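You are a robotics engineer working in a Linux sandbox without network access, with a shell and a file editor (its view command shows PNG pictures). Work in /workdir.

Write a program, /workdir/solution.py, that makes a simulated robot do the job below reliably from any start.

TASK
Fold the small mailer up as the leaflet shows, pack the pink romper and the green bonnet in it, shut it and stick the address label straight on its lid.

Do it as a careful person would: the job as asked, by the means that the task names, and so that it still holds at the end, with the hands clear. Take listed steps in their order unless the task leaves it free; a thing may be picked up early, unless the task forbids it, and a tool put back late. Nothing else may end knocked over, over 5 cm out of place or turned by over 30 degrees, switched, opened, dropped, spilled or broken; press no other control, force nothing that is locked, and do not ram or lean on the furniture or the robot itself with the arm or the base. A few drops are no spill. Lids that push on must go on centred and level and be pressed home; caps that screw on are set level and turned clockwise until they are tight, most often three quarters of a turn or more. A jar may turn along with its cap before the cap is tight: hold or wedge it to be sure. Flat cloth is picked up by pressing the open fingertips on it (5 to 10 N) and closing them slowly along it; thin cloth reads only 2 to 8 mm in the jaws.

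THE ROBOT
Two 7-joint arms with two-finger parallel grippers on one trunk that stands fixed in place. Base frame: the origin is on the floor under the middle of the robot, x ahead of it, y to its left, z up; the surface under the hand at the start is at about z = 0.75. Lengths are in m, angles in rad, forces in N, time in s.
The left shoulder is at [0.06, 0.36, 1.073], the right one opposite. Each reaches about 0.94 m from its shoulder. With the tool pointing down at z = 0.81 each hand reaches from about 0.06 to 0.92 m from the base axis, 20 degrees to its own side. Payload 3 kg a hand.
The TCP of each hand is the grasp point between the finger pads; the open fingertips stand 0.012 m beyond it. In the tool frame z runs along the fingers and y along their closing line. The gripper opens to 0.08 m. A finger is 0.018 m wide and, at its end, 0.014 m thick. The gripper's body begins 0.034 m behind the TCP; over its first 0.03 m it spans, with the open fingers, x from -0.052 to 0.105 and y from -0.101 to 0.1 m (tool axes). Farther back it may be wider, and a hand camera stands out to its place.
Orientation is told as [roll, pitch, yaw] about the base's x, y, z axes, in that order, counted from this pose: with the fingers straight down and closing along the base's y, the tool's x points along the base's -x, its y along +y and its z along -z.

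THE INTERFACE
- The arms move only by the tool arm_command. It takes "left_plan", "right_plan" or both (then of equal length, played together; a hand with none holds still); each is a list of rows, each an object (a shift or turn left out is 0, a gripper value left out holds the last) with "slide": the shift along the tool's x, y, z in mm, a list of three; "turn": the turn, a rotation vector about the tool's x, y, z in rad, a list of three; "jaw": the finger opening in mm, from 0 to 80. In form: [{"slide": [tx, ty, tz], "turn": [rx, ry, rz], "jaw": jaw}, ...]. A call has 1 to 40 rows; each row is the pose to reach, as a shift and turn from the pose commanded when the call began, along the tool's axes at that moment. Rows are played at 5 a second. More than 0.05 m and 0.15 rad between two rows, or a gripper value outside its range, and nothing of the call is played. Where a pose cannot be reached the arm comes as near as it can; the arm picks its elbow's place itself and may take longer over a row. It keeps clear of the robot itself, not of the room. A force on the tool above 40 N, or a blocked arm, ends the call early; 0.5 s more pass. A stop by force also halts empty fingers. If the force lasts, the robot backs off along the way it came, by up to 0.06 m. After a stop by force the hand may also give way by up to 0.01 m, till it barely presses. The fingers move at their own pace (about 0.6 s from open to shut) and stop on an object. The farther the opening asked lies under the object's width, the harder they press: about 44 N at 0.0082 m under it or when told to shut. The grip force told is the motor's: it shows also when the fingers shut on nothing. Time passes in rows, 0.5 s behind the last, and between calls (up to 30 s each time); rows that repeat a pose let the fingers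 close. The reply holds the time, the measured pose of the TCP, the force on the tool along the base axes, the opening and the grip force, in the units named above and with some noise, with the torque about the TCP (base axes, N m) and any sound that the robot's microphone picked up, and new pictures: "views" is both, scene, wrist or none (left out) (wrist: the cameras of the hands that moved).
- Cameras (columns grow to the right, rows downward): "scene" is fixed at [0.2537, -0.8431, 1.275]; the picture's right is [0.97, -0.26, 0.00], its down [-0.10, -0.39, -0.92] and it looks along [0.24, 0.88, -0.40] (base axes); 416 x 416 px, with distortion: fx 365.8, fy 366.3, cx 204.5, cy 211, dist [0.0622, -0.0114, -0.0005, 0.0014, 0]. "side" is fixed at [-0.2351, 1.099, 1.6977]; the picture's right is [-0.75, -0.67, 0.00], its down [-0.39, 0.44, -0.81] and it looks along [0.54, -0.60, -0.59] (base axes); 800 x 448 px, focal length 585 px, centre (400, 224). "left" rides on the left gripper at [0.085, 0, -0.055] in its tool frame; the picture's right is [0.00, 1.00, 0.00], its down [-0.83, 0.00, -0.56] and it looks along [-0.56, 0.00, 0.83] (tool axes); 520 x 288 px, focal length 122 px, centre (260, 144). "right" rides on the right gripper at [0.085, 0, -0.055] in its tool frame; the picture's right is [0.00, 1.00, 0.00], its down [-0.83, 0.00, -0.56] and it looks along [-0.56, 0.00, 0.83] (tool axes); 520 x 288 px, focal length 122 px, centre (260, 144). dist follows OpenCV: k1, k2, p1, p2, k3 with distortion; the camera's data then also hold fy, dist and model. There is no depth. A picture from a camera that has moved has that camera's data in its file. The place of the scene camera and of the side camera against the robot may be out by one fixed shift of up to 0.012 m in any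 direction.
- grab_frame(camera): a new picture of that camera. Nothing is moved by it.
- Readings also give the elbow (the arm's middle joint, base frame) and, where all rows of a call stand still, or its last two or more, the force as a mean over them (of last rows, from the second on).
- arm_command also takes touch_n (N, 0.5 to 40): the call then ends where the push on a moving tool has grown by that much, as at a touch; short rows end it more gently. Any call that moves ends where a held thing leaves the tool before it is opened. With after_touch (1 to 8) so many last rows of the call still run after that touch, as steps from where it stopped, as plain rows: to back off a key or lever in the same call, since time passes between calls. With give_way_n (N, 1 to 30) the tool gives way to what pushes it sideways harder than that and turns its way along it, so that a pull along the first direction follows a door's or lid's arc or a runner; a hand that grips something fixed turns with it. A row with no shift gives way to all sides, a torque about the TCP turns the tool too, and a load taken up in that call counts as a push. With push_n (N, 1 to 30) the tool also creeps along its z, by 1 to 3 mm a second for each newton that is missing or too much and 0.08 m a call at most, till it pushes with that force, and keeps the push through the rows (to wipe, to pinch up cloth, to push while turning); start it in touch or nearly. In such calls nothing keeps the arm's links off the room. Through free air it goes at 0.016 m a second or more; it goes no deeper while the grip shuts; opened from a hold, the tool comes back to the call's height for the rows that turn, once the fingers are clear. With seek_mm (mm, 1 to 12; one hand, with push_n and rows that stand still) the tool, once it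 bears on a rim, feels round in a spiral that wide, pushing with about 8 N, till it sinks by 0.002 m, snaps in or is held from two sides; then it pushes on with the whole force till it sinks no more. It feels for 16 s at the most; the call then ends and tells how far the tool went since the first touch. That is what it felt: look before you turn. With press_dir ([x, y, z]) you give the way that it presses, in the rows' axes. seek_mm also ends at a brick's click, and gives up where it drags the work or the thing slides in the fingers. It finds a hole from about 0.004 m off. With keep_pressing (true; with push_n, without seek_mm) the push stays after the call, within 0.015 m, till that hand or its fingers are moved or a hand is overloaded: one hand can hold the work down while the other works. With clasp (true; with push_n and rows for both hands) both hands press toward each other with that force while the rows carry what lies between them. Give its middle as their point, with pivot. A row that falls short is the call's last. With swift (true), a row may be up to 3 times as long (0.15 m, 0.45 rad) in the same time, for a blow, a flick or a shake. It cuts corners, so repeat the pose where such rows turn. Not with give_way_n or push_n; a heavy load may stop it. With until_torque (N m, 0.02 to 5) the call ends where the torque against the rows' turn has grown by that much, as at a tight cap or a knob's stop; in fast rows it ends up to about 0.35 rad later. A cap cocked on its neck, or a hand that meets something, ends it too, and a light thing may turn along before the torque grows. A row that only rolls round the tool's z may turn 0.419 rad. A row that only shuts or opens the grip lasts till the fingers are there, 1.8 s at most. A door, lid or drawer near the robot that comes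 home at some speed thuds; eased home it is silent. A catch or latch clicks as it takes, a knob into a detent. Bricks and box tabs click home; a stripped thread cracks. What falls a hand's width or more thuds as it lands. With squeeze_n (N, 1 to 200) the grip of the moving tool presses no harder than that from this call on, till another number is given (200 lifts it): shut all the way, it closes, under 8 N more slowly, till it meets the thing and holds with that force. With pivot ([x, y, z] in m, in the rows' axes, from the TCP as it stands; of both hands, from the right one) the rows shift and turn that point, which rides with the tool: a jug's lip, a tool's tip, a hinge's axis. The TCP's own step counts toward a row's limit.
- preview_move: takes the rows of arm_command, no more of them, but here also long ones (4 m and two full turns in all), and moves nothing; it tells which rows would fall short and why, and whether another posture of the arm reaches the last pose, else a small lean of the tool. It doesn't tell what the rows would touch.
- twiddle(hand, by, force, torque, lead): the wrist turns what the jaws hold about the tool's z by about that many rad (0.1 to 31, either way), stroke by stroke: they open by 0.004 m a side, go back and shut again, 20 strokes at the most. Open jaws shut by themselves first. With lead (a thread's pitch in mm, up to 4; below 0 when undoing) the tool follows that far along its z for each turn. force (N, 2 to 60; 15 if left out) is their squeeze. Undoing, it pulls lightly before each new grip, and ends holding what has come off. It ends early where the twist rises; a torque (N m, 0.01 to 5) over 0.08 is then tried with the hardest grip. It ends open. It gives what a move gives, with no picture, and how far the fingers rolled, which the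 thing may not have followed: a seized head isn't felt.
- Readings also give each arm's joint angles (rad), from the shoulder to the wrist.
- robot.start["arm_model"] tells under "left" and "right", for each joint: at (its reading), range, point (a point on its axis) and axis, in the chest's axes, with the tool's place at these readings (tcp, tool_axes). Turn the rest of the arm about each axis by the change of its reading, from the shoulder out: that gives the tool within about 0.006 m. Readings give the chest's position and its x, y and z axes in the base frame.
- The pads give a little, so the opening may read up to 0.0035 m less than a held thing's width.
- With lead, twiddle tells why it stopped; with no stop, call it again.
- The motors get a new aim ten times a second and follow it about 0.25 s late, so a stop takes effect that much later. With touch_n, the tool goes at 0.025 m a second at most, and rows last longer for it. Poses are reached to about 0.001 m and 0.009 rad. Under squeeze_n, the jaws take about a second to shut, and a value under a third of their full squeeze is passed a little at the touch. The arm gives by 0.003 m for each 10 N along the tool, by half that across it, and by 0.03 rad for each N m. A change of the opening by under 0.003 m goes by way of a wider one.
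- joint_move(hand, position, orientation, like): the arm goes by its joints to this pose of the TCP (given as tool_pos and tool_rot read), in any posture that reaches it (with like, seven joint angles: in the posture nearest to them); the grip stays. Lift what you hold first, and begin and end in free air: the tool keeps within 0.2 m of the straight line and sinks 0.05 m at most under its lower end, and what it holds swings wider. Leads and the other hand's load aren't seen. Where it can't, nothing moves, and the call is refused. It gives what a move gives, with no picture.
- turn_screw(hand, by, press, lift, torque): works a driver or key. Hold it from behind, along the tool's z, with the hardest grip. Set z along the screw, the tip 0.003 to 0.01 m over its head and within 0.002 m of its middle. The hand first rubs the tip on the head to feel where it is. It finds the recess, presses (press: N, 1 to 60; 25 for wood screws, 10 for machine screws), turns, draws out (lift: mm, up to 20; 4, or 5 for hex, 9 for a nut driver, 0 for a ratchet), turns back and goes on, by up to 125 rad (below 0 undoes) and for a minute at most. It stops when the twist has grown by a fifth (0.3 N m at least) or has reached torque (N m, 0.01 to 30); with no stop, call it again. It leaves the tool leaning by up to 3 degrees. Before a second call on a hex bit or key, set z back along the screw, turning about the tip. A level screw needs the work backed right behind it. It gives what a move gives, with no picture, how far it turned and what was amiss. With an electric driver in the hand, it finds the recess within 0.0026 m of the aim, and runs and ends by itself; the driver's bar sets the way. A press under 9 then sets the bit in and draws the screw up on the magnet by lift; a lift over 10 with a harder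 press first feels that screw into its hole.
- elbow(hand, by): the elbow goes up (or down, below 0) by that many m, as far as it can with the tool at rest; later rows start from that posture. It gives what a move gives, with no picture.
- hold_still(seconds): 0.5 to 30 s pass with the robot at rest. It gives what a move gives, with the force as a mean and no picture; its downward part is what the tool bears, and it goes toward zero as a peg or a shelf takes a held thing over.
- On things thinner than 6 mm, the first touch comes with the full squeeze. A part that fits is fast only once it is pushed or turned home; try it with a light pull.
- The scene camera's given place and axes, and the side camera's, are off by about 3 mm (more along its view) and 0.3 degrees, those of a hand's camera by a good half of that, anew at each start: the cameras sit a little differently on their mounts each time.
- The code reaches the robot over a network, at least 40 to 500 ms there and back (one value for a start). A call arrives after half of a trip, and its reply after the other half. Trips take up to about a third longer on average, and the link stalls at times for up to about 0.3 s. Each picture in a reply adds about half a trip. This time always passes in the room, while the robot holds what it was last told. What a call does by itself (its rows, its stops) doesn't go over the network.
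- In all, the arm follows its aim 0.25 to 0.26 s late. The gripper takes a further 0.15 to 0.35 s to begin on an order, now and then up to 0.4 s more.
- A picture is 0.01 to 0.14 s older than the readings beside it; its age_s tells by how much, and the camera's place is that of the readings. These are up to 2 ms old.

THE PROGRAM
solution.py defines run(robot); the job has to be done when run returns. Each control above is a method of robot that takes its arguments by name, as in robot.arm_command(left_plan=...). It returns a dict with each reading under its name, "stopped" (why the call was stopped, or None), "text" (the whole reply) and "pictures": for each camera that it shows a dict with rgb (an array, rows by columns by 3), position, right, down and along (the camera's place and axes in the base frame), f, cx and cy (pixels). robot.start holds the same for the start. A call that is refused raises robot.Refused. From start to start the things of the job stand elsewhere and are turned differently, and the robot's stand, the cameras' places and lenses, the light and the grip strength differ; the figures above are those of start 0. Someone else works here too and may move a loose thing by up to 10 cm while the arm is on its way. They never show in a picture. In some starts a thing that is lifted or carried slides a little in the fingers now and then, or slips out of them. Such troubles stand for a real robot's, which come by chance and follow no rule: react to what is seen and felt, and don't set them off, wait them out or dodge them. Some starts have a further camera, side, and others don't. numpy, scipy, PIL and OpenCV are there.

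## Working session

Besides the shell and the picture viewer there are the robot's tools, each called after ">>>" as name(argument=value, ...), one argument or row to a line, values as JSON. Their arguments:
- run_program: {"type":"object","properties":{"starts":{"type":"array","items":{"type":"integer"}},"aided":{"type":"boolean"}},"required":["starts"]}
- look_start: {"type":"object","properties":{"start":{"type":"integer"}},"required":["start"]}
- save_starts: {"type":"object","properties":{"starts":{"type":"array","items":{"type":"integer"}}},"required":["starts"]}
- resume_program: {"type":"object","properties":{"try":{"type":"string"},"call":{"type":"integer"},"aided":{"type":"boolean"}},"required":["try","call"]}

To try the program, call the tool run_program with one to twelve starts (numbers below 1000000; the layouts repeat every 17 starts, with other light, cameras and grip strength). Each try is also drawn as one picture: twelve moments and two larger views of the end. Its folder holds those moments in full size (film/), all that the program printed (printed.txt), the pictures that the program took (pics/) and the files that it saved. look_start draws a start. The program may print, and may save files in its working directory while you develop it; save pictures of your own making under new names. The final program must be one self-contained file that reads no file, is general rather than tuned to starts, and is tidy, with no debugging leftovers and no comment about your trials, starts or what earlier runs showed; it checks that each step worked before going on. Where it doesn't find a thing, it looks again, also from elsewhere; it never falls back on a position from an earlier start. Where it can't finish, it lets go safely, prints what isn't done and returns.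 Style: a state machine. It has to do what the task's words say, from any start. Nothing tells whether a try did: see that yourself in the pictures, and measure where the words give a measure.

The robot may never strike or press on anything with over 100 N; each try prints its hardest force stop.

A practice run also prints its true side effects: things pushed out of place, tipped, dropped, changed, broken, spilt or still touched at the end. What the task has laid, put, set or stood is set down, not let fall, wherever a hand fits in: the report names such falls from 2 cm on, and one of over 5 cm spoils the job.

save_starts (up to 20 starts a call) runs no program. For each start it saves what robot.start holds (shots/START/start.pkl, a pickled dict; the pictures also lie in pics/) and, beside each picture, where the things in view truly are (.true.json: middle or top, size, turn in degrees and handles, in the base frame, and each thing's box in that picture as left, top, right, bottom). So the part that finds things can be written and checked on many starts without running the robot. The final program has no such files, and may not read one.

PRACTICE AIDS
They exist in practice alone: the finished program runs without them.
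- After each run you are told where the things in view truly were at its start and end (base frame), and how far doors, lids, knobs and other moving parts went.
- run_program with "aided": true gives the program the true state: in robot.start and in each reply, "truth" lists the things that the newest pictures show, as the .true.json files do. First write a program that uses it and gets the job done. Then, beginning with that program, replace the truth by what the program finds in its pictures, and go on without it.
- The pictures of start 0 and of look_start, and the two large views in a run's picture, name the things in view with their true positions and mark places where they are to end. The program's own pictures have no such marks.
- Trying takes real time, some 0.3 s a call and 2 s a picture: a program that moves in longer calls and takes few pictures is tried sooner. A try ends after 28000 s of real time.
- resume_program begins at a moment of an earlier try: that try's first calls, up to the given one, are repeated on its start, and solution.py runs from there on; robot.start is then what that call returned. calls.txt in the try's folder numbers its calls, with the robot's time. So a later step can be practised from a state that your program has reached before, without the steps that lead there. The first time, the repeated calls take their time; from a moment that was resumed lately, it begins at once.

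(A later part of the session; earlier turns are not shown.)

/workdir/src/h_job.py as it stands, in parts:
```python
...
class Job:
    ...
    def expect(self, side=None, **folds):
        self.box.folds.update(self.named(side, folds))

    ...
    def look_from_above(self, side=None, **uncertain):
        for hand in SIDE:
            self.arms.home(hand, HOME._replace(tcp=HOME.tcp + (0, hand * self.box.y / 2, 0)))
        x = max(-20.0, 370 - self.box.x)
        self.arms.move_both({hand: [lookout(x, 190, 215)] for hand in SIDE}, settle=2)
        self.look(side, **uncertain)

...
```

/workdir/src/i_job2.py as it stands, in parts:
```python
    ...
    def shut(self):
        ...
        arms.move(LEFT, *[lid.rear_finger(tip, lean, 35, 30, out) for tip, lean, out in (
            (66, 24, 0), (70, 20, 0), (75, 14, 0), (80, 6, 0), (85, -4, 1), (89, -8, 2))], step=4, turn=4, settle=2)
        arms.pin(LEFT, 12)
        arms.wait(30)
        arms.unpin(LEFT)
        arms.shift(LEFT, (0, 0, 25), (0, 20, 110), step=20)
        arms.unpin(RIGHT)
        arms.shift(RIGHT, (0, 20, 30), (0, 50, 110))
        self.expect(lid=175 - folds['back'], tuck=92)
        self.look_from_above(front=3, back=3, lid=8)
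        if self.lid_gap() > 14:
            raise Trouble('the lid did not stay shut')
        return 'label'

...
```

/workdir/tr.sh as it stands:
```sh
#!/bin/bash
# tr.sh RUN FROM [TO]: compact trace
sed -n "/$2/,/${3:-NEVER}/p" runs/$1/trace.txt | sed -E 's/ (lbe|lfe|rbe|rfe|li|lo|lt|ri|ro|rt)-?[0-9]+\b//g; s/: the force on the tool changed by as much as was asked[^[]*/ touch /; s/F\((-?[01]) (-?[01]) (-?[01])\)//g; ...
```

```bash
cd /workdir; W=260 ./tr.sh 068_start9 "== shut"
```

```text
== shut call 311 t=663 wall 0
312 t665 shut:1409 joint_move l(-19.6 254.9 258.2)w0.4  [ba89 fr89 lw96 LID-1 rw97 tu61 box(552 -35 0) y2 t0]
313 t666 shut:1410 joint_move r(-40.3 -184.7 258.0)w0.0  [li92 lw96 LID-1 rw97 tu61 box(552 -35 0) y2 t0]
314 t671 shut:1411  R(-67.0 -114.1 92.3)w79.9  [ba89 fr89 lw96 LID-1 rw97 tu61 box(552 -35 0) y2 t0]
315 t672 shut:1412  R(-67.3 -115.0 83.3)F(0 0 3)w79.9
316 t674 shut:1413  R(-66.2 -114.8 79.7)F(-7 1 23)w78.2  [ba89 fr89 lw96 LID-1 rw97 tu61 box(552 -35 1) y2 t0]
317 t678 shut:1415  L(50.5 0.3 178.1)w46.5 r(-65.8 -114.9 79.5)F(-6 0 23)w78.3
318 t682 shut:1416  L(16.3 0.6 146.2)F(0 -1 2)w46.7 r(-65.8 -114.7 79.3)F(-5 0 23)w78.3  [ba91 fr89 lw96 LID11 rw97 tu84 box(553 -35 0) y3 t0]
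319 t684 shut:1418  L(15.4 1.0 137.6)F(1 -1 3)w46.1 r(-65.6 -114.8 79.3)F(-4 0 23)w78.3  [ba91 fr89 lw96 LID12 rw97 tu96 box(553 -35 0) y3 t0]
320 t685 shut:1419  L(10.0 0.6 131.1)F(1 1 4)w46.2 r(-65.6 -114.8 79.3)F(-5 1 23)w78.4  [ba91 fr89 lw96 LID15 rw97 tu106 box(553 -35 0) y3 t0]
321 t687 shut:1420  L(10.9 1.7 130.9)F(-0 0 3)w35.6 r(-65.4 -114.7 79.3)F(-3 -0 21)w78.9 STOP stopped in row 2 (left hand): the held thing left the tool; the commanded pose is now the measured one  [ba91 fr89 lw94 LID17 rw94 tu116 box(551 -35 0) y4 t0]
322 t688 shut:1420  L(12.1 1.5 131.1)F(1 2 5)w32.5 r(-65.3 -114.8 79.3)F(-5 0 23)w78.8  [ba91 fr89 lw94 LID17 rw94 tu119 box(551 -35 1) y4 t0]
323 t693 shut:1421  L(-24.2 -0.1 91.1)F(-1 -1 2)w34.4 r(-65.2 -115.1 79.5)F(-4 1 23)w78.6  [ba91 fr89 lw94 LID60 rw94 tu113 box(551 -35 0) y4 t0]
324 t696 shut:1422  L(-34.7 0.2 73.2)F(1 0 4)w35.2 r(-64.9 -115.0 79.4)F(-4 -1 23)w78.5  [ba91 fr88 lw94 LID88 rw94 tu92 box(551 -35 0) y4 t0]
325 t698 shut:1424  L(-34.2 0.1 68.9)F(-2 2 10)w34.8 r(-64.8 -115.0 79.4)F(-4 -0 23)w78.5  [ba91 fr88 lw94 LID92 rw94 tu88 box(551 -35 0) y4 t0]
326 t729 shut:1425 hold_still l(-33.4 -0.4 68.7)F(-1 2 10)w34.8 r(-64.0 -116.1 78.4)F(-1 -0 23)w78.8  [ba91 fr88 lw94 LID92 rw94 tu88 box(552 -35 0) y4 t0]
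327 t730 shut:1426  L(-35.1 -0.6 78.5)w35.1 r(-63.9 -116.0 78.4)F(-1 -1 24)w78.8
328 t732 shut:1427  L(-35.9 20.1 188.4)w35.1 r(-63.9 -116.0 78.3)F(-1 -1 23)w78.9
329 t733 shut:1428  R(-67.6 -115.3 85.3)w79.8  [ba91 fr88 lw94 LID92 rw94 tu88 box(551 -35 0) y4 t0]
330 t735 shut:1429  R(-66.4 -164.8 197.2)w79.8  [ba91 fr88 lw94 LID92 rw94 tu88 box(551 -35 0) y4 t0]
333 t743 lfa:995  L(-20.9 190.3 214.9)w0.1 R(-20.4 -189.7 215.4)w0.0
   LOOK 334 0.7s err(1.0 1.8 0.1) mis 0.006/0.009 fr+1 ba+6 LID-5 FALLBACK  true(551.4 -35.0 3.6) fr88 lw94 LID92 rw94 tu88 box(551 -35 0) y4 t0
== label call 336 t=743 wall 158
337 t746 pick_label:1460 joint_move r(-42.4 -183.2 257.8)w0.0  [fr88 lw94 LID92 rw94 tu88 box(551 -35 0) y4 t0]
338 t748 seek_label:1451  R(536.6 -392.6 230.6)w0.0  [ba91 fr88 lw94 LID92 tu88 box(551 -35 0) y4 t0]
   LABEL got [-19.8 -28.4   8.5] true ([-18.5, -28.6, 75.0], 9.0, 0)
340 t752 pick_label:1462  R(51.6 0.1 150.4)w0.0
   LABEL got [0.6 0.2 0. ] true ([1.2, -0.3, 75.0], 0.5, 0)
342 t755 pick_label:1467 joint_move r(84.3 140.9 288.2)w0.0  [ba91 fr88 lw94 LID92 tu88 box(551 -35 0) y4 t0]
343 t0 pick_label:1471 preview_move every row is in reach
344 t758 pick_label:1475  R(-31.5 -45.6 103.1)w34.0  [ba91 fr88 lw94 LID92 tu88 box(551 -35 0) y4 t0]
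   LABEL got [1.8 2.2 1.5] true ([0.6, -0.5, 75.0], 0.5, 0)
346 t761 pick_label:1477  R(-31.4 -7.5 75.3)w34.0
347 t762 pick_label:1478  R(-31.6 -10.5 78.8)w24.2
348 t765 pick_label:1479  R(-31.6 -11.5 110.5)w0.4
349 t767 pick_label:1480  R(-30.4 -11.8 175.1)w0.4  [ba91 fr88 lw94 LID92 tu88 box(551 -35 0) y4 t0]
350 t768 lay_label:1491  L(38.9 139.3 134.6)w0.1  [ba91 fr88 lw94 LID92 rw94 tu88 box(551 -35 0) y4 t0]
351 t772 lay_label:1492  R(-32.5 -2.3 118.1)w0.4  [ba91 fr88 lw94 LID92 rw94 tu88 box(551 -35 0) y4 t0]
   LABEL got [-0.4 -1.8 -2. ] true ([1.1, -3.5, -2.9], 0.1, 53)
353 t774 lay_label:1496  R(-32.5 -2.0 105.7)w0.4  [ba91 fr88 lw94 LID92 rw94 tu88 box(551 -35 0) y4 t0]
354 t776 lay_label:1497  R(-32.3 9.4 115.3)w30.2
355 t778 lay_label:1498  R(-33.3 -8.2 85.5)w30.2
356 t780 lay_label:1500  R(-33.0 -14.7 71.0)w30.2
357 t782 lay_label:1502  R(-32.3 -14.2 66.7)F(-1 0 7)w30.2  [ba91 fr88 lw94 LID92 rw94 tu88 box(552 -34 0) y4 t0]
358 t785 lay_label:1504  R(-32.6 -32.1 68.0)F(-1 2 7)w70.8  [ba90 fr88 lw94 LID92 rw94 tu87 box(551 -29 0) y4 t0]
359 t787 lay_label:1506  R(-33.1 -63.7 164.3)w70.7  [ba90 fr88 lw94 LID92 rw94 tu87 box(551 -30 0) y4 t0]
== rub_label call 359 t=787 wall 251
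362 t794 lfa:995  L(-20.1 189.5 214.6)w0.1 R(-19.9 -190.2 214.9)w0.0  [ba90 fr88 lw94 LID92 rw94 tu87 box(551 -30 0) y4 t0]
   LOOK 363 0.5s err(-2.0 0.6 0.6) mis 0.011/0.011 LID+2  true(551.4 -30.0 3.6) fr88 lw94 LID92 rw94 tu87 box(551 -30 0) y4 t0
   LABEL got [ 1.6 -1.8  1.5] true ([1.4, -2.7, 66.0], 1.8, 3)
367 t797 rub_label:1515 joint_move r(-42.7 -187.9 258.4)w0.0  [fr88 lw94 LID92 rw94 tu87 box(551 -30 0) y4 t0]
368 t799 rub_label:1517  L(-29.4 -0.7 130.7)w19.9  [ba90 fr88 lw94 LID92 rw94 tu87 box(551 -30 0) y4 t0]
369 t800 rub_label:1519  L(-30.1 -1.3 80.4)w19.9
370 t802 rub_label:1520  L(-29.8 -1.5 65.1)w19.9 STOP stopped in row 7 (left hand) touch 
371 t804 rub_label:1521  L(-29.8 -1.5 65.0)F(-1 1 8)w19.7
372 t805 rub_label:1522  L(-31.0 -0.7 78.0)w19.8
373 t806 rub_label:1519  L(-11.0 -0.1 75.4)w19.8
374 t808 rub_label:1520  L(-10.9 0.2 66.4)w19.8 STOP stopped in row 6 (left hand) touch 
375 t810 rub_label:1521  L(-10.5 -0.1 66.3)F(-1 1 8)w19.8  [ba90 fr88 lw94 LID92 rw94 tu87 box(552 -30 0) y4 t0]
376 t811 rub_label:1522  L(-10.7 -0.2 79.5)w19.8
377 t812 rub_label:1519  L(10.0 0.2 75.7)w19.8
378 t813 rub_label:1520  L(9.9 0.8 67.4)w19.8 STOP stopped in row 5 (left hand) touch [ba90 fr88 lw94 LID93 rw94 tu87 box(552 -30 0) y4 t0]
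379 t815 rub_label:1521  L(10.4 0.2 67.5)F(-2 2 10)w20.0  [ba90 fr88 lw94 LID93 rw94 tu87 box(552 -31 0) y4 t0]
380 t816 rub_label:1522  L(9.4 1.1 81.0)w20.0
381 t817 rub_label:1519  L(29.3 0.7 76.4)w20.0
382 t819 rub_label:1520  L(30.0 0.9 68.4)w20.0 STOP stopped in row 4 (left hand) touch 
383 t820 rub_label:1521  L(31.0 0.3 68.2)F(-2 2 9)w19.5  [ba90 fr88 lw94 LID93 rw94 tu87 box(552 -31 1) y4 t1]
384 t821 rub_label:1522  L(30.2 0.4 81.1)w19.8  [ba90 fr88 lw94 LID93 rw94 tu87 box(552 -31 0) y4 t0]
385 t823 rub_label:1523  L(30.7 29.5 181.2)w19.8
388 t827 lfa:995  L(-20.0 189.9 215.3)w0.0 R(-20.6 -190.1 214.5)w0.0
   LOOK 389 0.4s err(-2.1 0.7 0.8) mis 0.008/0.010 LID+3  true(552.4 -31.0 3.6) fr88 lw94 LID93 rw94 tu87 box(552 -31 0) y4 t0
   LABEL got [ 2.4 -1.8  1.5] true ([2.5, -2.9, 66.0], 1.6, 3)
```

View /workdir/runs/068_start9/film.png

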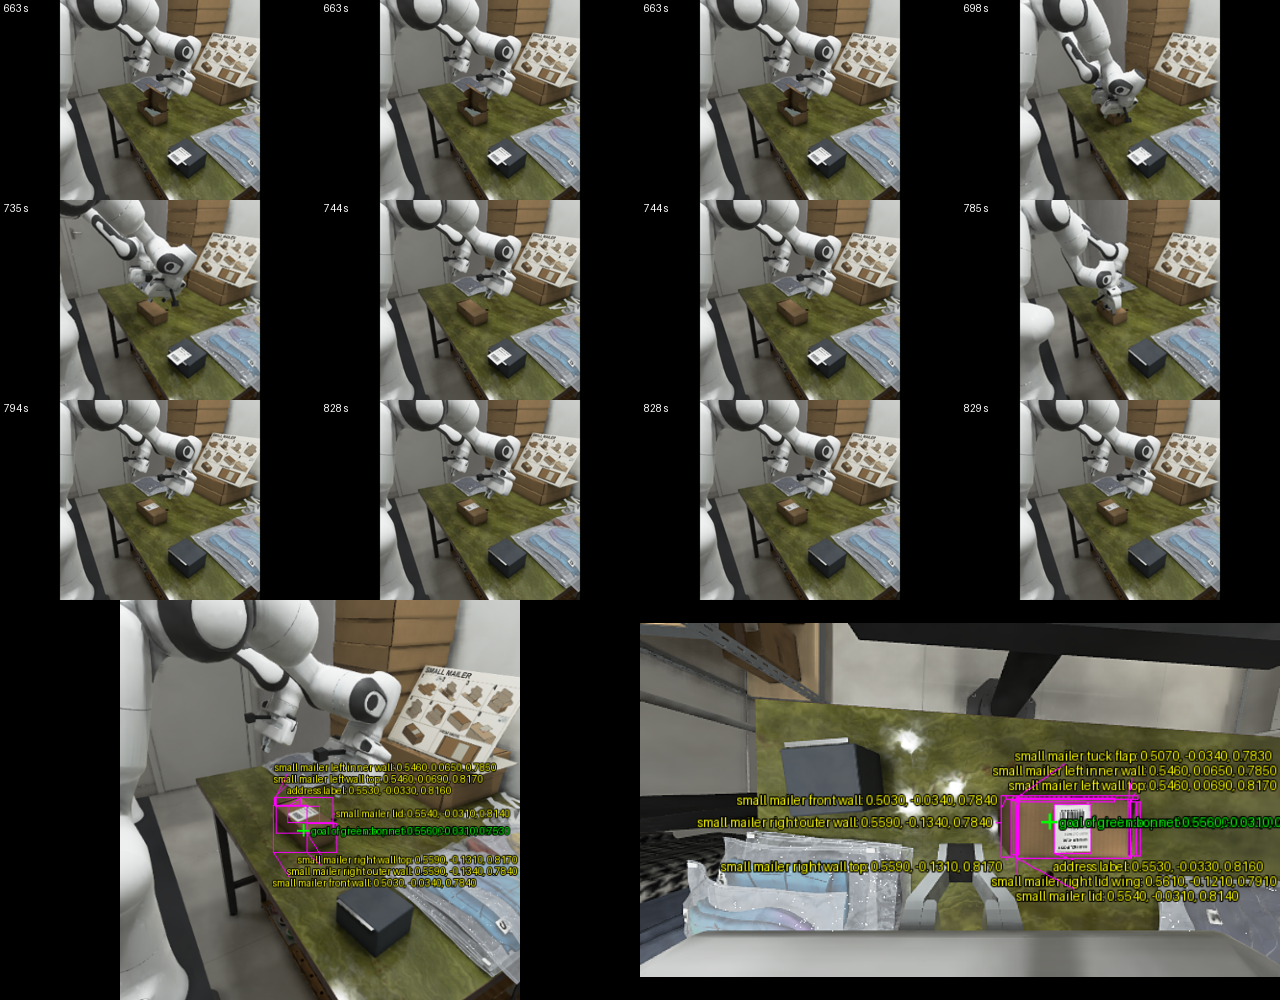

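```bash
cd /workdir; ls runs/068_start9/pics | tail -32 | grep png | tr '\n' ' '
```

```text
352_scene.png 377_left.png 378_right.png 379_scene.png 382_right.png 384_right.png 388_right.png 395_left.png 407_left.png 408_right.png 409_scene.png 410_left.png 433_left.png 434_right.png 435_scene.png 436_left.png 
```

```bash
cd /workdir; python3 - <<'E'
from PIL import Image
d='runs/068_start9/pics/'
ims=[Image.open(d+n+'.png').convert('RGB') for n in ('388_right','395_left','436_left','434_right')]
W=Image.new('RGB',(1560,864))
for k,im in enumerate(ims): W.paste(im.resize((780,432),Image.LANCZOS),((k%2)*780,(k//2)*432))
W.save('v/a.png')
E
```

```text
(no output)
```

View /workdir/v/a.png

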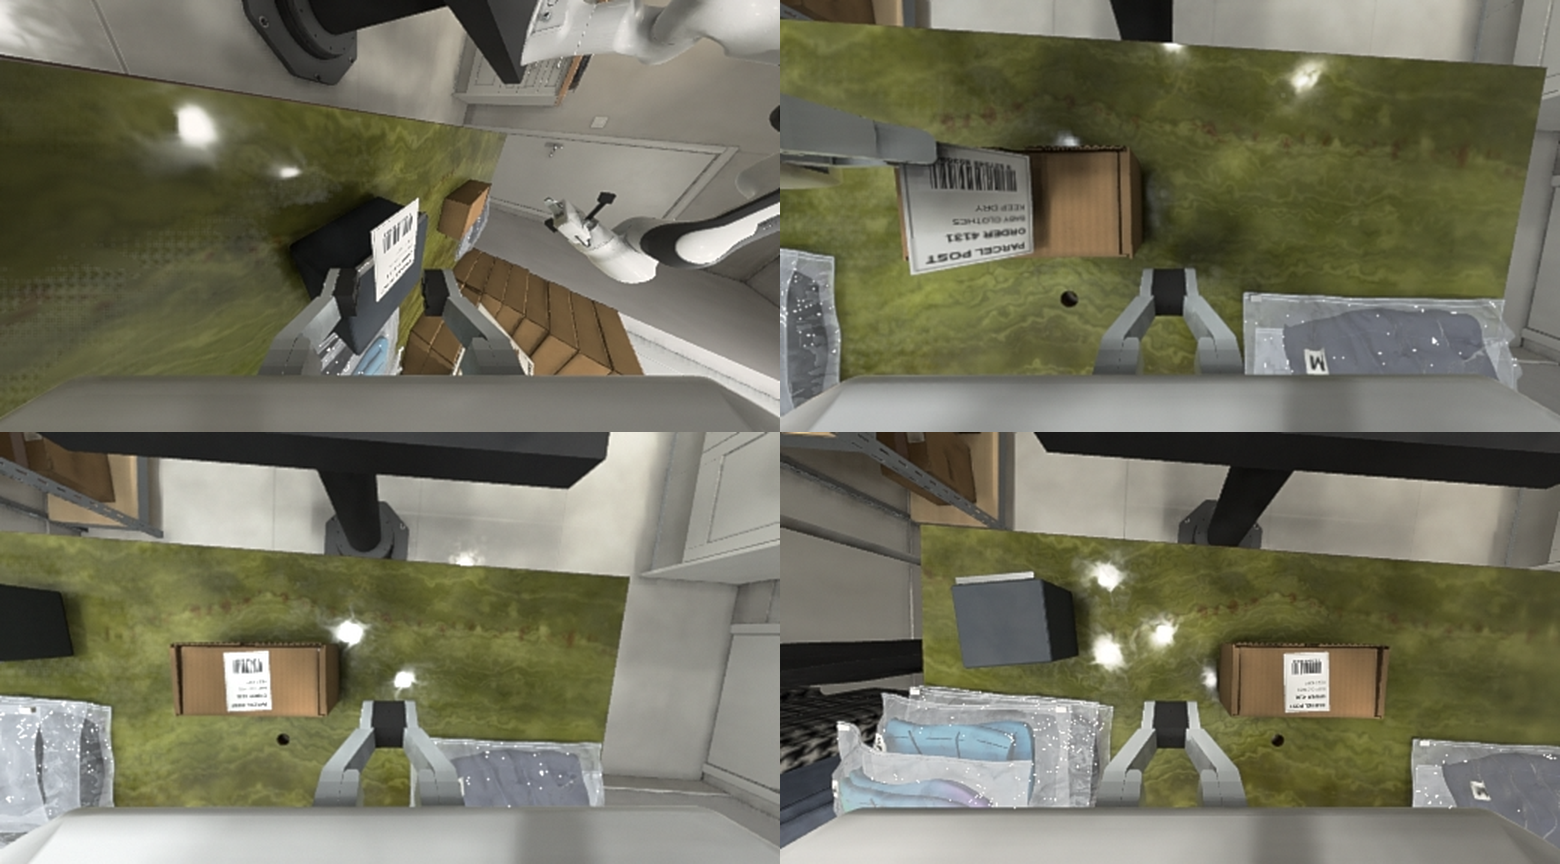

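```bash
cd /workdir; python3 - <<'E'
def sub(f, a, b, n=1):
    s = open(f).read(); assert s.count(a) >= 1, (f, a); open(f, 'w').write(s.replace(a, b, n))
f='src/i_job2.py'
sub(f,'''        self.expect(lid=175 - folds['back'], tuck=92)
        self.look_from_above(front=3, back=3, lid=8)''','''        self.expect(back=90, lid=91, tuck=88)
        self.look_from_above(front=3, lid=8)''')
E
python3 build.py fall=0 && python3 mock.py 9
```

```text
END rub_label t=836 wall=3
```

>>> run_program(
  starts=[0,10,2,7,3,4,13,1,5,11,16,8],
  aided=true,
)

```text
start 0: the program ran to its end; ended at 150 s after 79 calls; force stops 0; side effects: order box flap is still touched; order box left inner is still touched; picture: runs/069_start0/film.png
truly, at the start (base frame, m): small mailer middle [0.341, 0.1, 0.751], turned -88.0 degrees; pink romper middle [0.355, 0.414, 0.758], turned -3.0 degrees; small mailer inside top [0.345, 0.101, 0.753], turned -88.0 degrees; green bonnet middle [0.319, 0.537, 0.759], turned 48.0 degrees; address label middle [0.291, -0.298, 0.825], turned -80.0 degrees; bagged navy top middle [0.617, 0.527, 0.782], turned -88.0 degrees; small mailer tuck flap middle [0.577, 0.109, 0.751], turned to -0.0 degrees (shut 90.0, open 0.0); front flap middle [0.879, 0.165, 0.877], turned to 0.0 degrees (shut 0.0, open 90.0); small mailer right lid wing middle [0.505, -0.01, 0.751], turned to 0.0 degrees (shut 90.0, open 0.0); mailer leaflet middle [0.99, 0.108, 1.05], turned -90.0 degrees; small mailer lid middle [0.501, 0.106, 0.751], turned to -0.0 degrees (shut 90.0, open 0.0); bagged checked shirt middle [0.672, 0.541, 0.763], turned -89.0 degrees; front flap middle [0.873, 0.166, 0.793], turned to 0.0 degrees (shut 0.0, open 90.0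); small mailer left inner wall middle [0.333, 0.307, 0.751], turned to -0.0 degrees (shut 90.0, open 0.0); small mailer right back ear middle [0.424, -0.018, 0.751], turned to 0.0 degrees (shut 90.0, open 0.0); small mailer left wall top middle [0.335, 0.272, 0.751], turned to -0.0 degrees (shut 90.0, open 0.0)
truly, at the end (base frame, m): small mailer middle [0.48, 0.103, 0.752], turned -90.0 degrees; pink romper middle [0.355, 0.414, 0.758], turned -3.0 degrees; small mailer inside top [0.484, 0.103, 0.754], turned -90.0 degrees; green bonnet middle [0.319, 0.537, 0.759], turned 48.0 degrees; address label middle [0.291, -0.298, 0.825], turned -80.0 degrees; small mailer tuck flap middle [0.456, 0.102, 0.925], turned to 3.1 degrees (shut 90.0, open 0.0); small mailer left inner wall middle [0.479, 0.31, 0.751], turned to 0.8 degrees (shut 90.0, open 0.0); small mailer left wall top middle [0.479, 0.275, 0.751], turned to 0.2 degrees (shut 90.0, open 0.0); small mailer left outer wall middle [0.479, 0.239, 0.752], turned to -1.2 degrees (shut 90.0, open 0.0); small mailer left back ear middle [0.519, 0.224, 0.782], turned to 0.3 degrees (shut 90.0, open 0.0); small mailer lid middle [0.49, 0.103, 0.857], turned to 8.2 degrees (shut 90.0, open 0.0); small mailer left front ear middle [0.426, 0.224, 0.783], turned to -0.9 degrees (shut 90.0, open 0.0); small mailer left lid wing middle [0.489, 0.218, 0.857], turned to 0.3 degrees (shut 90.0, open 0.0); small mailer right lid wing middle [0.49, -0.013, 0.856], turned to 0.1 degrees (shut 90.0, open 0.0); small mailer front wall middle [0.427, 0.103, 0.784], turned to 82.1 degrees (shut 90.0, open 0.0); small mailer back wall middle [0.519, 0.103, 0.783], turned to 106.8 degrees (shut 90.0, open 0.0)
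truly, parts that move: small mailer tuck flap turns from 90 (shut) to 0 (open) degrees: -0 at the start, -0 to 3.1 on the way, 3.1 at the end; front flap turns from 0 (shut) to 90 (open) degrees: 0 at the start, 0 to 0 on the way, 0 at the end; small mailer right lid wing turns from 90 (shut) to 0 (open) degrees: 0 at the start, 0 to 0.1 on the way, 0.1 at the end; small mailer lid turns from 90 (shut) to 0 (open) degrees: -0 at the start, -0 to 8.2 on the way, 8.2 at the end; front flap turns from 0 (shut) to 90 (open) degrees: 0 at the start, 0 to 0 on the way, 0 at the end; small mailer left inner wall turns from 90 (shut) to 0 (open) degrees: -0 at the start, -0 to 0.8 on the way, 0.8 at the end; small mailer right back ear turns from 90 (shut) to 0 (open) degrees: 0 at the start, 0 to 0.1 on the way, 0.1 at the end; small mailer left wall top turns from 90 (shut) to 0 (open) degrees: -0 at the start, -0.2 to 0.2 on the way, 0.2 at the end
TROUBLE raise_back 76 a hand could not reach its place
END raise_back t=149 wall=217

start 10: the program ran to its end; ended at 159 s after 90 calls; force stops 0; side effects: order box flap is still touched; order box left inner is still touched; picture: runs/069_start10/film.png
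truly, at the start (base frame, m): small mailer middle [0.347, 0.1, 0.751], turned -90.0 degrees; pink romper middle [0.339, 0.425, 0.758], turned -15.0 degrees; small mailer inside top [0.351, 0.1, 0.753], turned -90.0 degrees; green bonnet middle [0.352, 0.58, 0.759], turned -179.0 degrees; address label middle [0.293, -0.284, 0.825], turned -71.0 degrees; front flap middle [0.879, 0.165, 0.877], turned to 0.0 degrees (shut 0.0, open 90.0); small mailer tuck flap middle [0.583, 0.1, 0.751], turned to -0.0 degrees (shut 90.0, open 0.0); small mailer right lid wing middle [0.507, -0.016, 0.751], turned to 0.0 degrees (shut 90.0, open 0.0); mailer leaflet middle [0.99, 0.108, 1.05], turned -90.0 degrees; small mailer left inner wall middle [0.347, 0.307, 0.751], turned to -0.0 degrees (shut 90.0, open 0.0); small mailer lid middle [0.507, 0.1, 0.751], turned to -0.0 degrees (shut 90.0, open 0.0); small mailer left wall top middle [0.347, 0.272, 0.751], turned to -0.0 degrees (shut 90.0, open 0.0); front flap middle [0.873, 0.166, 0.793], turned to 0.0 degrees (shut 0.0, open 90.0); small mailer left outer wall middle [0.347, 0.236, 0.751], turned to -0.0 degrees (shut 90.0, open 0.0); small mailer right back ear middle [0.426, -0.021, 0.751], turned to 0.0 degrees (shut 90.0, open 0.0); bagged navy top middle [0.617, 0.527, 0.782], turned -88.0 degrees
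truly, at the end (base frame, m): small mailer middle [0.479, 0.102, 0.752], turned -90.0 degrees; pink romper middle [0.339, 0.425, 0.758], turned -15.0 degrees; small mailer inside top [0.483, 0.102, 0.753], turned -90.0 degrees; green bonnet middle [0.352, 0.58, 0.759], turned -179.0 degrees; address label middle [0.293, -0.284, 0.825], turned -71.0 degrees; small mailer left inner wall middle [0.477, 0.309, 0.751], turned to 0.7 degrees (shut 90.0, open 0.0); small mailer tuck flap middle [0.454, 0.102, 0.924], turned to 3.1 degrees (shut 90.0, open 0.0); small mailer left wall top middle [0.477, 0.274, 0.751], turned to -0.4 degrees (shut 90.0, open 0.0); small mailer left outer wall middle [0.478, 0.238, 0.752], turned to -0.3 degrees (shut 90.0, open 0.0); small mailer left back ear middle [0.517, 0.224, 0.781], turned to 0.3 degrees (shut 90.0, open 0.0); small mailer left front ear middle [0.424, 0.223, 0.782], turned to -1.0 degrees (shut 90.0, open 0.0); small mailer lid middle [0.488, 0.102, 0.856], turned to 8.1 degrees (shut 90.0, open 0.0); small mailer left lid wing middle [0.487, 0.218, 0.856], turned to 0.3 degrees (shut 90.0, open 0.0); small mailer right lid wing middle [0.489, -0.014, 0.855], turned to 0.1 degrees (shut 90.0, open 0.0); small mailer front wall middle [0.425, 0.102, 0.784], turned to 81.4 degrees (shut 90.0, open 0.0); small mailer back wall middle [0.518, 0.102, 0.783], turned to 107.3 degrees (shut 90.0, open 0.0)
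truly, parts that move: front flap turns from 0 (shut) to 90 (open) degrees: 0 at the start, 0 to 0 on the way, 0 at the end; small mailer tuck flap turns from 90 (shut) to 0 (open) degrees: -0 at the start, -0 to 3.1 on the way, 3.1 at the end; small mailer right lid wing turns from 90 (shut) to 0 (open) degrees: 0 at the start, 0 to 0.1 on the way, 0.1 at the end; small mailer left inner wall turns from 90 (shut) to 0 (open) degrees: -0 at the start, -0 to 0.7 on the way, 0.7 at the end; small mailer lid turns from 90 (shut) to 0 (open) degrees: -0 at the start, -0 to 8.1 on the way, 8.1 at the end; small mailer left wall top turns from 90 (shut) to 0 (open) degrees: -0 at the start, -0.4 to -0 on the way, -0.4 at the end; front flap turns from 0 (shut) to 90 (open) degrees: 0 at the start, 0 to 0 on the way, 0 at the end; small mailer left outer wall turns from 90 (shut) to 0 (open) degrees: -0 at the start, -0.3 to 0.3 on the way, -0.3 at the end
TROUBLE raise_back 87 a hand could not reach its place
END raise_back t=159 wall=252

start 2: the program ran to its end; ended at 143 s after 78 calls; force stops 0; side effects: order box left inner is still touched; picture: runs/069_start2/film.png
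truly, at the start (base frame, m): small mailer middle [0.414, 0.099, 0.751], turned -93.0 degrees; pink romper middle [0.357, 0.588, 0.758], turned -171.0 degrees; small mailer inside top [0.418, 0.099, 0.753], turned -93.0 degrees; green bonnet middle [0.404, 0.462, 0.759], turned -26.0 degrees; address label middle [0.356, -0.254, 0.825], turned -96.0 degrees; small mailer right lid wing middle [0.567, -0.025, 0.751], turned to 0.0 degrees (shut 90.0, open 0.0); small mailer right back ear middle [0.487, -0.026, 0.751], turned to 0.0 degrees (shut 90.0, open 0.0); small mailer lid middle [0.574, 0.091, 0.751], turned to -0.0 degrees (shut 90.0, open 0.0); small mailer right outer wall middle [0.407, -0.037, 0.751], turned to -0.0 degrees (shut 90.0, open 0.0); small mailer back wall middle [0.495, 0.095, 0.751], turned to -0.0 degrees (shut 90.0, open 0.0); small mailer right wall top middle [0.405, -0.073, 0.751], turned to -0.0 degrees (shut 90.0, open 0.0); small mailer right inner wall middle [0.403, -0.108, 0.751], turned to -0.0 degrees (shut 90.0, open 0.0); small mailer tuck flap middle [0.649, 0.087, 0.751], turned to -0.0 degrees (shut 90.0, open 0.0); small mailer left inner wall middle [0.424, 0.306, 0.751], turned to -0.0 degrees (shut 90.0, open 0.0); small mailer left wall top middle [0.422, 0.271, 0.751], turned to -0.0 degrees (shut 90.0, open 0.0); small mailer right front ear middle [0.328, -0.018, 0.751], turned to -0.0 degrees (shut 90.0, open 0.0)
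truly, at the end (base frame, m): small mailer middle [0.5, 0.101, 0.752], turned -90.0 degrees; pink romper middle [0.357, 0.588, 0.758], turned -171.0 degrees; small mailer inside top [0.504, 0.101, 0.753], turned -90.0 degrees; green bonnet middle [0.404, 0.462, 0.759], turned -26.0 degrees; address label middle [0.356, -0.254, 0.825], turned -96.0 degrees; small mailer left inner wall middle [0.5, 0.308, 0.751], turned to 0.4 degrees (shut 90.0, open 0.0); small mailer left wall top middle [0.5, 0.273, 0.751], turned to -0.3 degrees (shut 90.0, open 0.0); small mailer tuck flap middle [0.715, 0.102, 0.839], turned to -0.0 degrees (shut 90.0, open 0.0); small mailer left outer wall middle [0.5, 0.237, 0.751], turned to -0.0 degrees (shut 90.0, open 0.0); small mailer left front ear middle [0.447, 0.222, 0.782], turned to -1.0 degrees (shut 90.0, open 0.0); small mailer left back ear middle [0.576, 0.222, 0.766], turned to 0.3 degrees (shut 90.0, open 0.0); small mailer lid middle [0.648, 0.101, 0.803], turned to 0.3 degrees (shut 90.0, open 0.0); small mailer left lid wing middle [0.647, 0.217, 0.803], turned to 0.3 degrees (shut 90.0, open 0.0); small mailer right lid wing middle [0.648, -0.014, 0.803], turned to 0.1 degrees (shut 90.0, open 0.0); front flap middle [0.929, 0.165, 0.877], turned to 0.0 degrees (shut 0.0, open 90.0); front flap middle [0.923, 0.166, 0.793], turned to 0.0 degrees (shut 0.0, open 90.0)
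truly, parts that move: small mailer right lid wing turns from 90 (shut) to 0 (open) degrees: 0 at the start, 0 to 0.1 on the way, 0.1 at the end; small mailer right back ear turns from 90 (shut) to 0 (open) degrees: 0 at the start, 0 to 0.1 on the way, 0.1 at the end; small mailer lid turns from 90 (shut) to 0 (open) degrees: -0 at the start, -0 to 0.8 on the way, 0.3 at the end; small mailer right outer wall turns from 90 (shut) to 0 (open) degrees: -0 at the start, -0 to -0 on the way, 0 at the end; small mailer back wall turns from 90 (shut) to 0 (open) degrees: -0 at the start, -0 to 70.8 on the way, 27.5 at the end; small mailer right wall top turns from 90 (shut) to 0 (open) degrees: -0 at the start, -0 to -0 on the way, -0 at the end; small mailer right inner wall turns from 90 (shut) to 0 (open) degrees: -0 at the start, -0 to -0 on the way, 0 at the end; small mailer tuck flap turns from 90 (shut) to 0 (open) degrees: -0 at the start, -0 to -0 on the way, -0 at the end
TROUBLE raise_back 75 a hand could not reach its place
END raise_back t=142 wall=199

start 7: the program ran to its end; ended at 546 s after 245 calls; force stops 0; side effects: none; picture: runs/069_start7/film.png
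truly, at the start (base frame, m): small mailer middle [0.418, 0.049, 0.751], turned -90.0 degrees; pink romper middle [0.431, 0.367, 0.758], turned 4.0 degrees; small mailer inside top [0.422, 0.049, 0.753], turned -90.0 degrees; green bonnet middle [0.388, 0.493, 0.759], turned -75.0 degrees; address label middle [0.372, -0.328, 0.825], turned -76.0 degrees; small mailer left inner wall middle [0.418, 0.256, 0.751], turned to -0.0 degrees (shut 90.0, open 0.0); small mailer left wall top middle [0.418, 0.221, 0.751], turned to -0.0 degrees (shut 90.0, open 0.0); small mailer left outer wall middle [0.418, 0.185, 0.751], turned to -0.0 degrees (shut 90.0, open 0.0); small mailer left back ear middle [0.497, 0.17, 0.751], turned to 0.0 degrees (shut 90.0, open 0.0); small mailer left front ear middle [0.338, 0.171, 0.751], turned to -0.0 degrees (shut 90.0, open 0.0); small mailer left lid wing middle [0.578, 0.165, 0.751], turned to 0.0 degrees (shut 90.0, open 0.0); small mailer right outer wall middle [0.417, -0.087, 0.751], turned to -0.0 degrees (shut 90.0, open 0.0); small mailer right front ear middle [0.338, -0.071, 0.751], turned to -0.0 degrees (shut 90.0, open 0.0); small mailer right wall top middle [0.417, -0.122, 0.751], turned to -0.0 degrees (shut 90.0, open 0.0); small mailer right back ear middle [0.497, -0.072, 0.751], turned to 0.0 degrees (shut 90.0, open 0.0); small mailer front wall middle [0.337, 0.05, 0.751], turned to 0.0 degrees (shut 90.0, open 0.0)
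truly, at the end (base frame, m): small mailer middle [0.561, -0.014, 0.751], turned -90.0 degrees; pink romper middle [0.567, -0.015, 0.76]; small mailer inside top [0.565, -0.014, 0.753], turned -90.0 degrees; green bonnet middle [0.543, -0.013, 0.77]; address label middle [0.372, -0.328, 0.825], turned -76.0 degrees; small mailer tuck flap middle [0.618, -0.014, 0.939], turned to -0.3 degrees (shut 90.0, open 0.0); small mailer lid middle [0.615, -0.014, 0.863], turned to 0.4 degrees (shut 90.0, open 0.0); small mailer left lid wing middle [0.615, 0.102, 0.863], turned to 0.2 degrees (shut 90.0, open 0.0); small mailer right lid wing middle [0.614, -0.13, 0.863], turned to -0.0 degrees (shut 90.0, open 0.0); small mailer left wall top middle [0.561, 0.087, 0.817], turned to 88.2 degrees (shut 90.0, open 0.0); small mailer right wall top middle [0.56, -0.114, 0.817], turned to 81.9 degrees (shut 90.0, open 0.0); small mailer left inner wall middle [0.561, 0.083, 0.785], turned to 91.1 degrees (shut 90.0, open 0.0); small mailer left outer wall middle [0.561, 0.09, 0.784], turned to 89.6 degrees (shut 90.0, open 0.0); small mailer left back ear middle [0.59, 0.086, 0.784], turned to 89.4 degrees (shut 90.0, open 0.0); small mailer front wall middle [0.512, -0.013, 0.784], turned to 89.3 degrees (shut 90.0, open 0.0); small mailer left front ear middle [0.533, 0.087, 0.783], turned to 89.4 degrees (shut 90.0, open 0.0)
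truly, parts that move: small mailer left inner wall turns from 90 (shut) to 0 (open) degrees: -0 at the start, -0 to 108.3 on the way, 91.1 at the end; small mailer left wall top turns from 90 (shut) to 0 (open) degrees: -0 at the start, -0.6 to 98.8 on the way, 88.2 at the end; small mailer left outer wall turns from 90 (shut) to 0 (open) degrees: -0 at the start, -0 to 90.4 on the way, 89.6 at the end; small mailer left back ear turns from 90 (shut) to 0 (open) degrees: 0 at the start, -3 to 140.7 on the way, 89.4 at the end; small mailer left front ear turns from 90 (shut) to 0 (open) degrees: -0 at the start, -5.7 to 142.4 on the way, 89.4 at the end; small mailer left lid wing turns from 90 (shut) to 0 (open) degrees: 0 at the start, 0 to 0.3 on the way, 0.2 at the end; small mailer right outer wall turns from 90 (shut) to 0 (open) degrees: -0 at the start, -0 to 90.4 on the way, 89.6 at the end; small mailer right front ear turns from 90 (shut) to 0 (open) degrees: -0 at the start, -3.4 to 139.7 on the way, 89.4 at the end
TROUBLE pack_bonnet 242 the green garment is not in the mailer
END pack_bonnet t=546 wall=1016

start 3: the program ran to its end; ended at 858 s after 352 calls; force stops 0; side effects: none; picture: runs/069_start3/film.png
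truly, at the start (base frame, m): small mailer middle [0.397, -0.1, 0.751], turned -90.0 degrees; pink romper middle [0.43, 0.205, 0.758], turned 0.0 degrees; small mailer inside top [0.401, -0.1, 0.753], turned -90.0 degrees; green bonnet middle [0.431, 0.336, 0.759], turned -73.0 degrees; address label middle [0.355, -0.489, 0.825], turned -83.0 degrees; small mailer right lid wing middle [0.557, -0.216, 0.751], turned to 0.0 degrees (shut 90.0, open 0.0); small mailer right back ear middle [0.476, -0.221, 0.751], turned to 0.0 degrees (shut 90.0, open 0.0); bagged navy top middle [0.667, 0.327, 0.782], turned -88.0 degrees; small mailer right wall top middle [0.397, -0.272, 0.751], turned to -0.0 degrees (shut 90.0, open 0.0); small mailer right inner wall middle [0.397, -0.307, 0.751], turned to -0.0 degrees (shut 90.0, open 0.0); small mailer right outer wall middle [0.397, -0.236, 0.751], turned to -0.0 degrees (shut 90.0, open 0.0); small mailer left inner wall middle [0.397, 0.107, 0.751], turned to -0.0 degrees (shut 90.0, open 0.0); small mailer left back ear middle [0.476, 0.021, 0.751], turned to 0.0 degrees (shut 90.0, open 0.0); small mailer left lid wing middle [0.557, 0.016, 0.751], turned to 0.0 degrees (shut 90.0, open 0.0); small mailer left wall top middle [0.397, 0.072, 0.751], turned to -0.0 degrees (shut 90.0, open 0.0); small mailer lid middle [0.557, -0.1, 0.751], turned to -0.0 degrees (shut 90.0, open 0.0)
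truly, at the end (base frame, m): small mailer middle [0.555, -0.108, 0.751], turned -89.0 degrees; pink romper middle [0.549, -0.097, 0.76]; small mailer inside top [0.559, -0.108, 0.753], turned -89.0 degrees; green bonnet middle [0.554, -0.107, 0.776]; address label middle [0.553, -0.112, 0.816], turned -77.0 degrees; small mailer lid middle [0.556, -0.108, 0.814], turned to 92.2 degrees (shut 90.0, open 0.0); small mailer left wall top middle [0.554, -0.007, 0.817], turned to 87.2 degrees (shut 90.0, open 0.0); small mailer tuck flap middle [0.509, -0.108, 0.783], turned to 87.2 degrees (shut 90.0, open 0.0); small mailer front wall middle [0.502, -0.108, 0.783], turned to 82.3 degrees (shut 90.0, open 0.0); small mailer left lid wing middle [0.556, -0.015, 0.791], turned to 89.1 degrees (shut 90.0, open 0.0); small mailer left front ear middle [0.522, -0.008, 0.785], turned to 89.4 degrees (shut 90.0, open 0.0); small mailer left inner wall middle [0.554, -0.011, 0.785], turned to 92.1 degrees (shut 90.0, open 0.0); small mailer left outer wall middle [0.554, -0.004, 0.784], turned to 89.6 degrees (shut 90.0, open 0.0); small mailer back wall middle [0.603, -0.107, 0.784], turned to 90.7 degrees (shut 90.0, open 0.0); small mailer left back ear middle [0.581, -0.007, 0.782], turned to 89.4 degrees (shut 90.0, open 0.0); small mailer right wall top middle [0.557, -0.208, 0.817], turned to 82.5 degrees (shut 90.0, open 0.0)
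truly, parts that move: small mailer right lid wing turns from 90 (shut) to 0 (open) degrees: 0 at the start, 0 to 158.7 on the way, 94.3 at the end; small mailer right back ear turns from 90 (shut) to 0 (open) degrees: 0 at the start, -1.2 to 139.1 on the way, 89.4 at the end; small mailer right wall top turns from 90 (shut) to 0 (open) degrees: -0 at the start, -0 to 92.3 on the way, 82.5 at the end; small mailer right inner wall turns from 90 (shut) to 0 (open) degrees: -0 at the start, -0 to 110.7 on the way, 96.8 at the end; small mailer right outer wall turns from 90 (shut) to 0 (open) degrees: -0 at the start, -0 to 90.4 on the way, 89.6 at the end; small mailer left inner wall turns from 90 (shut) to 0 (open) degrees: -0 at the start, -0 to 110.5 on the way, 92.1 at the end; small mailer left back ear turns from 90 (shut) to 0 (open) degrees: 0 at the start, -3.5 to 135.9 on the way, 89.4 at the end; small mailer left lid wing turns from 90 (shut) to 0 (open) degrees: 0 at the start, 0 to 140 on the way, 89.1 at the end
TROUBLE rub_label 349 a hand could not reach its place
END rub_label t=857 wall=1372

start 4: the program ran to its end; ended at 21 s after 21 calls; force stops 1, the hardest at 40 N; side effects: none; picture: runs/069_start4/film.png
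truly, at the start (base frame, m): small mailer middle [0.397, -0.05, 0.751], turned -90.0 degrees; pink romper middle [0.397, 0.292, 0.758], turned 22.0 degrees; small mailer inside top [0.401, -0.05, 0.753], turned -90.0 degrees; green bonnet middle [0.345, 0.398, 0.759], turned -179.0 degrees; address label middle [0.356, -0.429, 0.825], turned -76.0 degrees; small mailer right lid wing middle [0.557, -0.166, 0.751], turned to 0.0 degrees (shut 90.0, open 0.0); bagged navy top middle [0.667, 0.377, 0.782], turned -88.0 degrees; small mailer right back ear middle [0.476, -0.171, 0.751], turned to 0.0 degrees (shut 90.0, open 0.0); bagged grey top middle [0.629, -0.491, 0.783], turned -91.0 degrees; bagged light blue top middle [0.629, -0.522, 0.798], turned -88.0 degrees; bagged black top middle [0.657, -0.484, 0.764], turned -92.0 degrees; small mailer tuck flap middle [0.633, -0.05, 0.751], turned to -0.0 degrees (shut 90.0, open 0.0); small mailer right inner wall middle [0.397, -0.257, 0.751], turned to -0.0 degrees (shut 90.0, open 0.0); small mailer left inner wall middle [0.397, 0.157, 0.751], turned to -0.0 degrees (shut 90.0, open 0.0); small mailer right wall top middle [0.397, -0.222, 0.751], turned to -0.0 degrees (shut 90.0, open 0.0); small mailer lid middle [0.557, -0.05, 0.751], turned to -0.0 degrees (shut 90.0, open 0.0)
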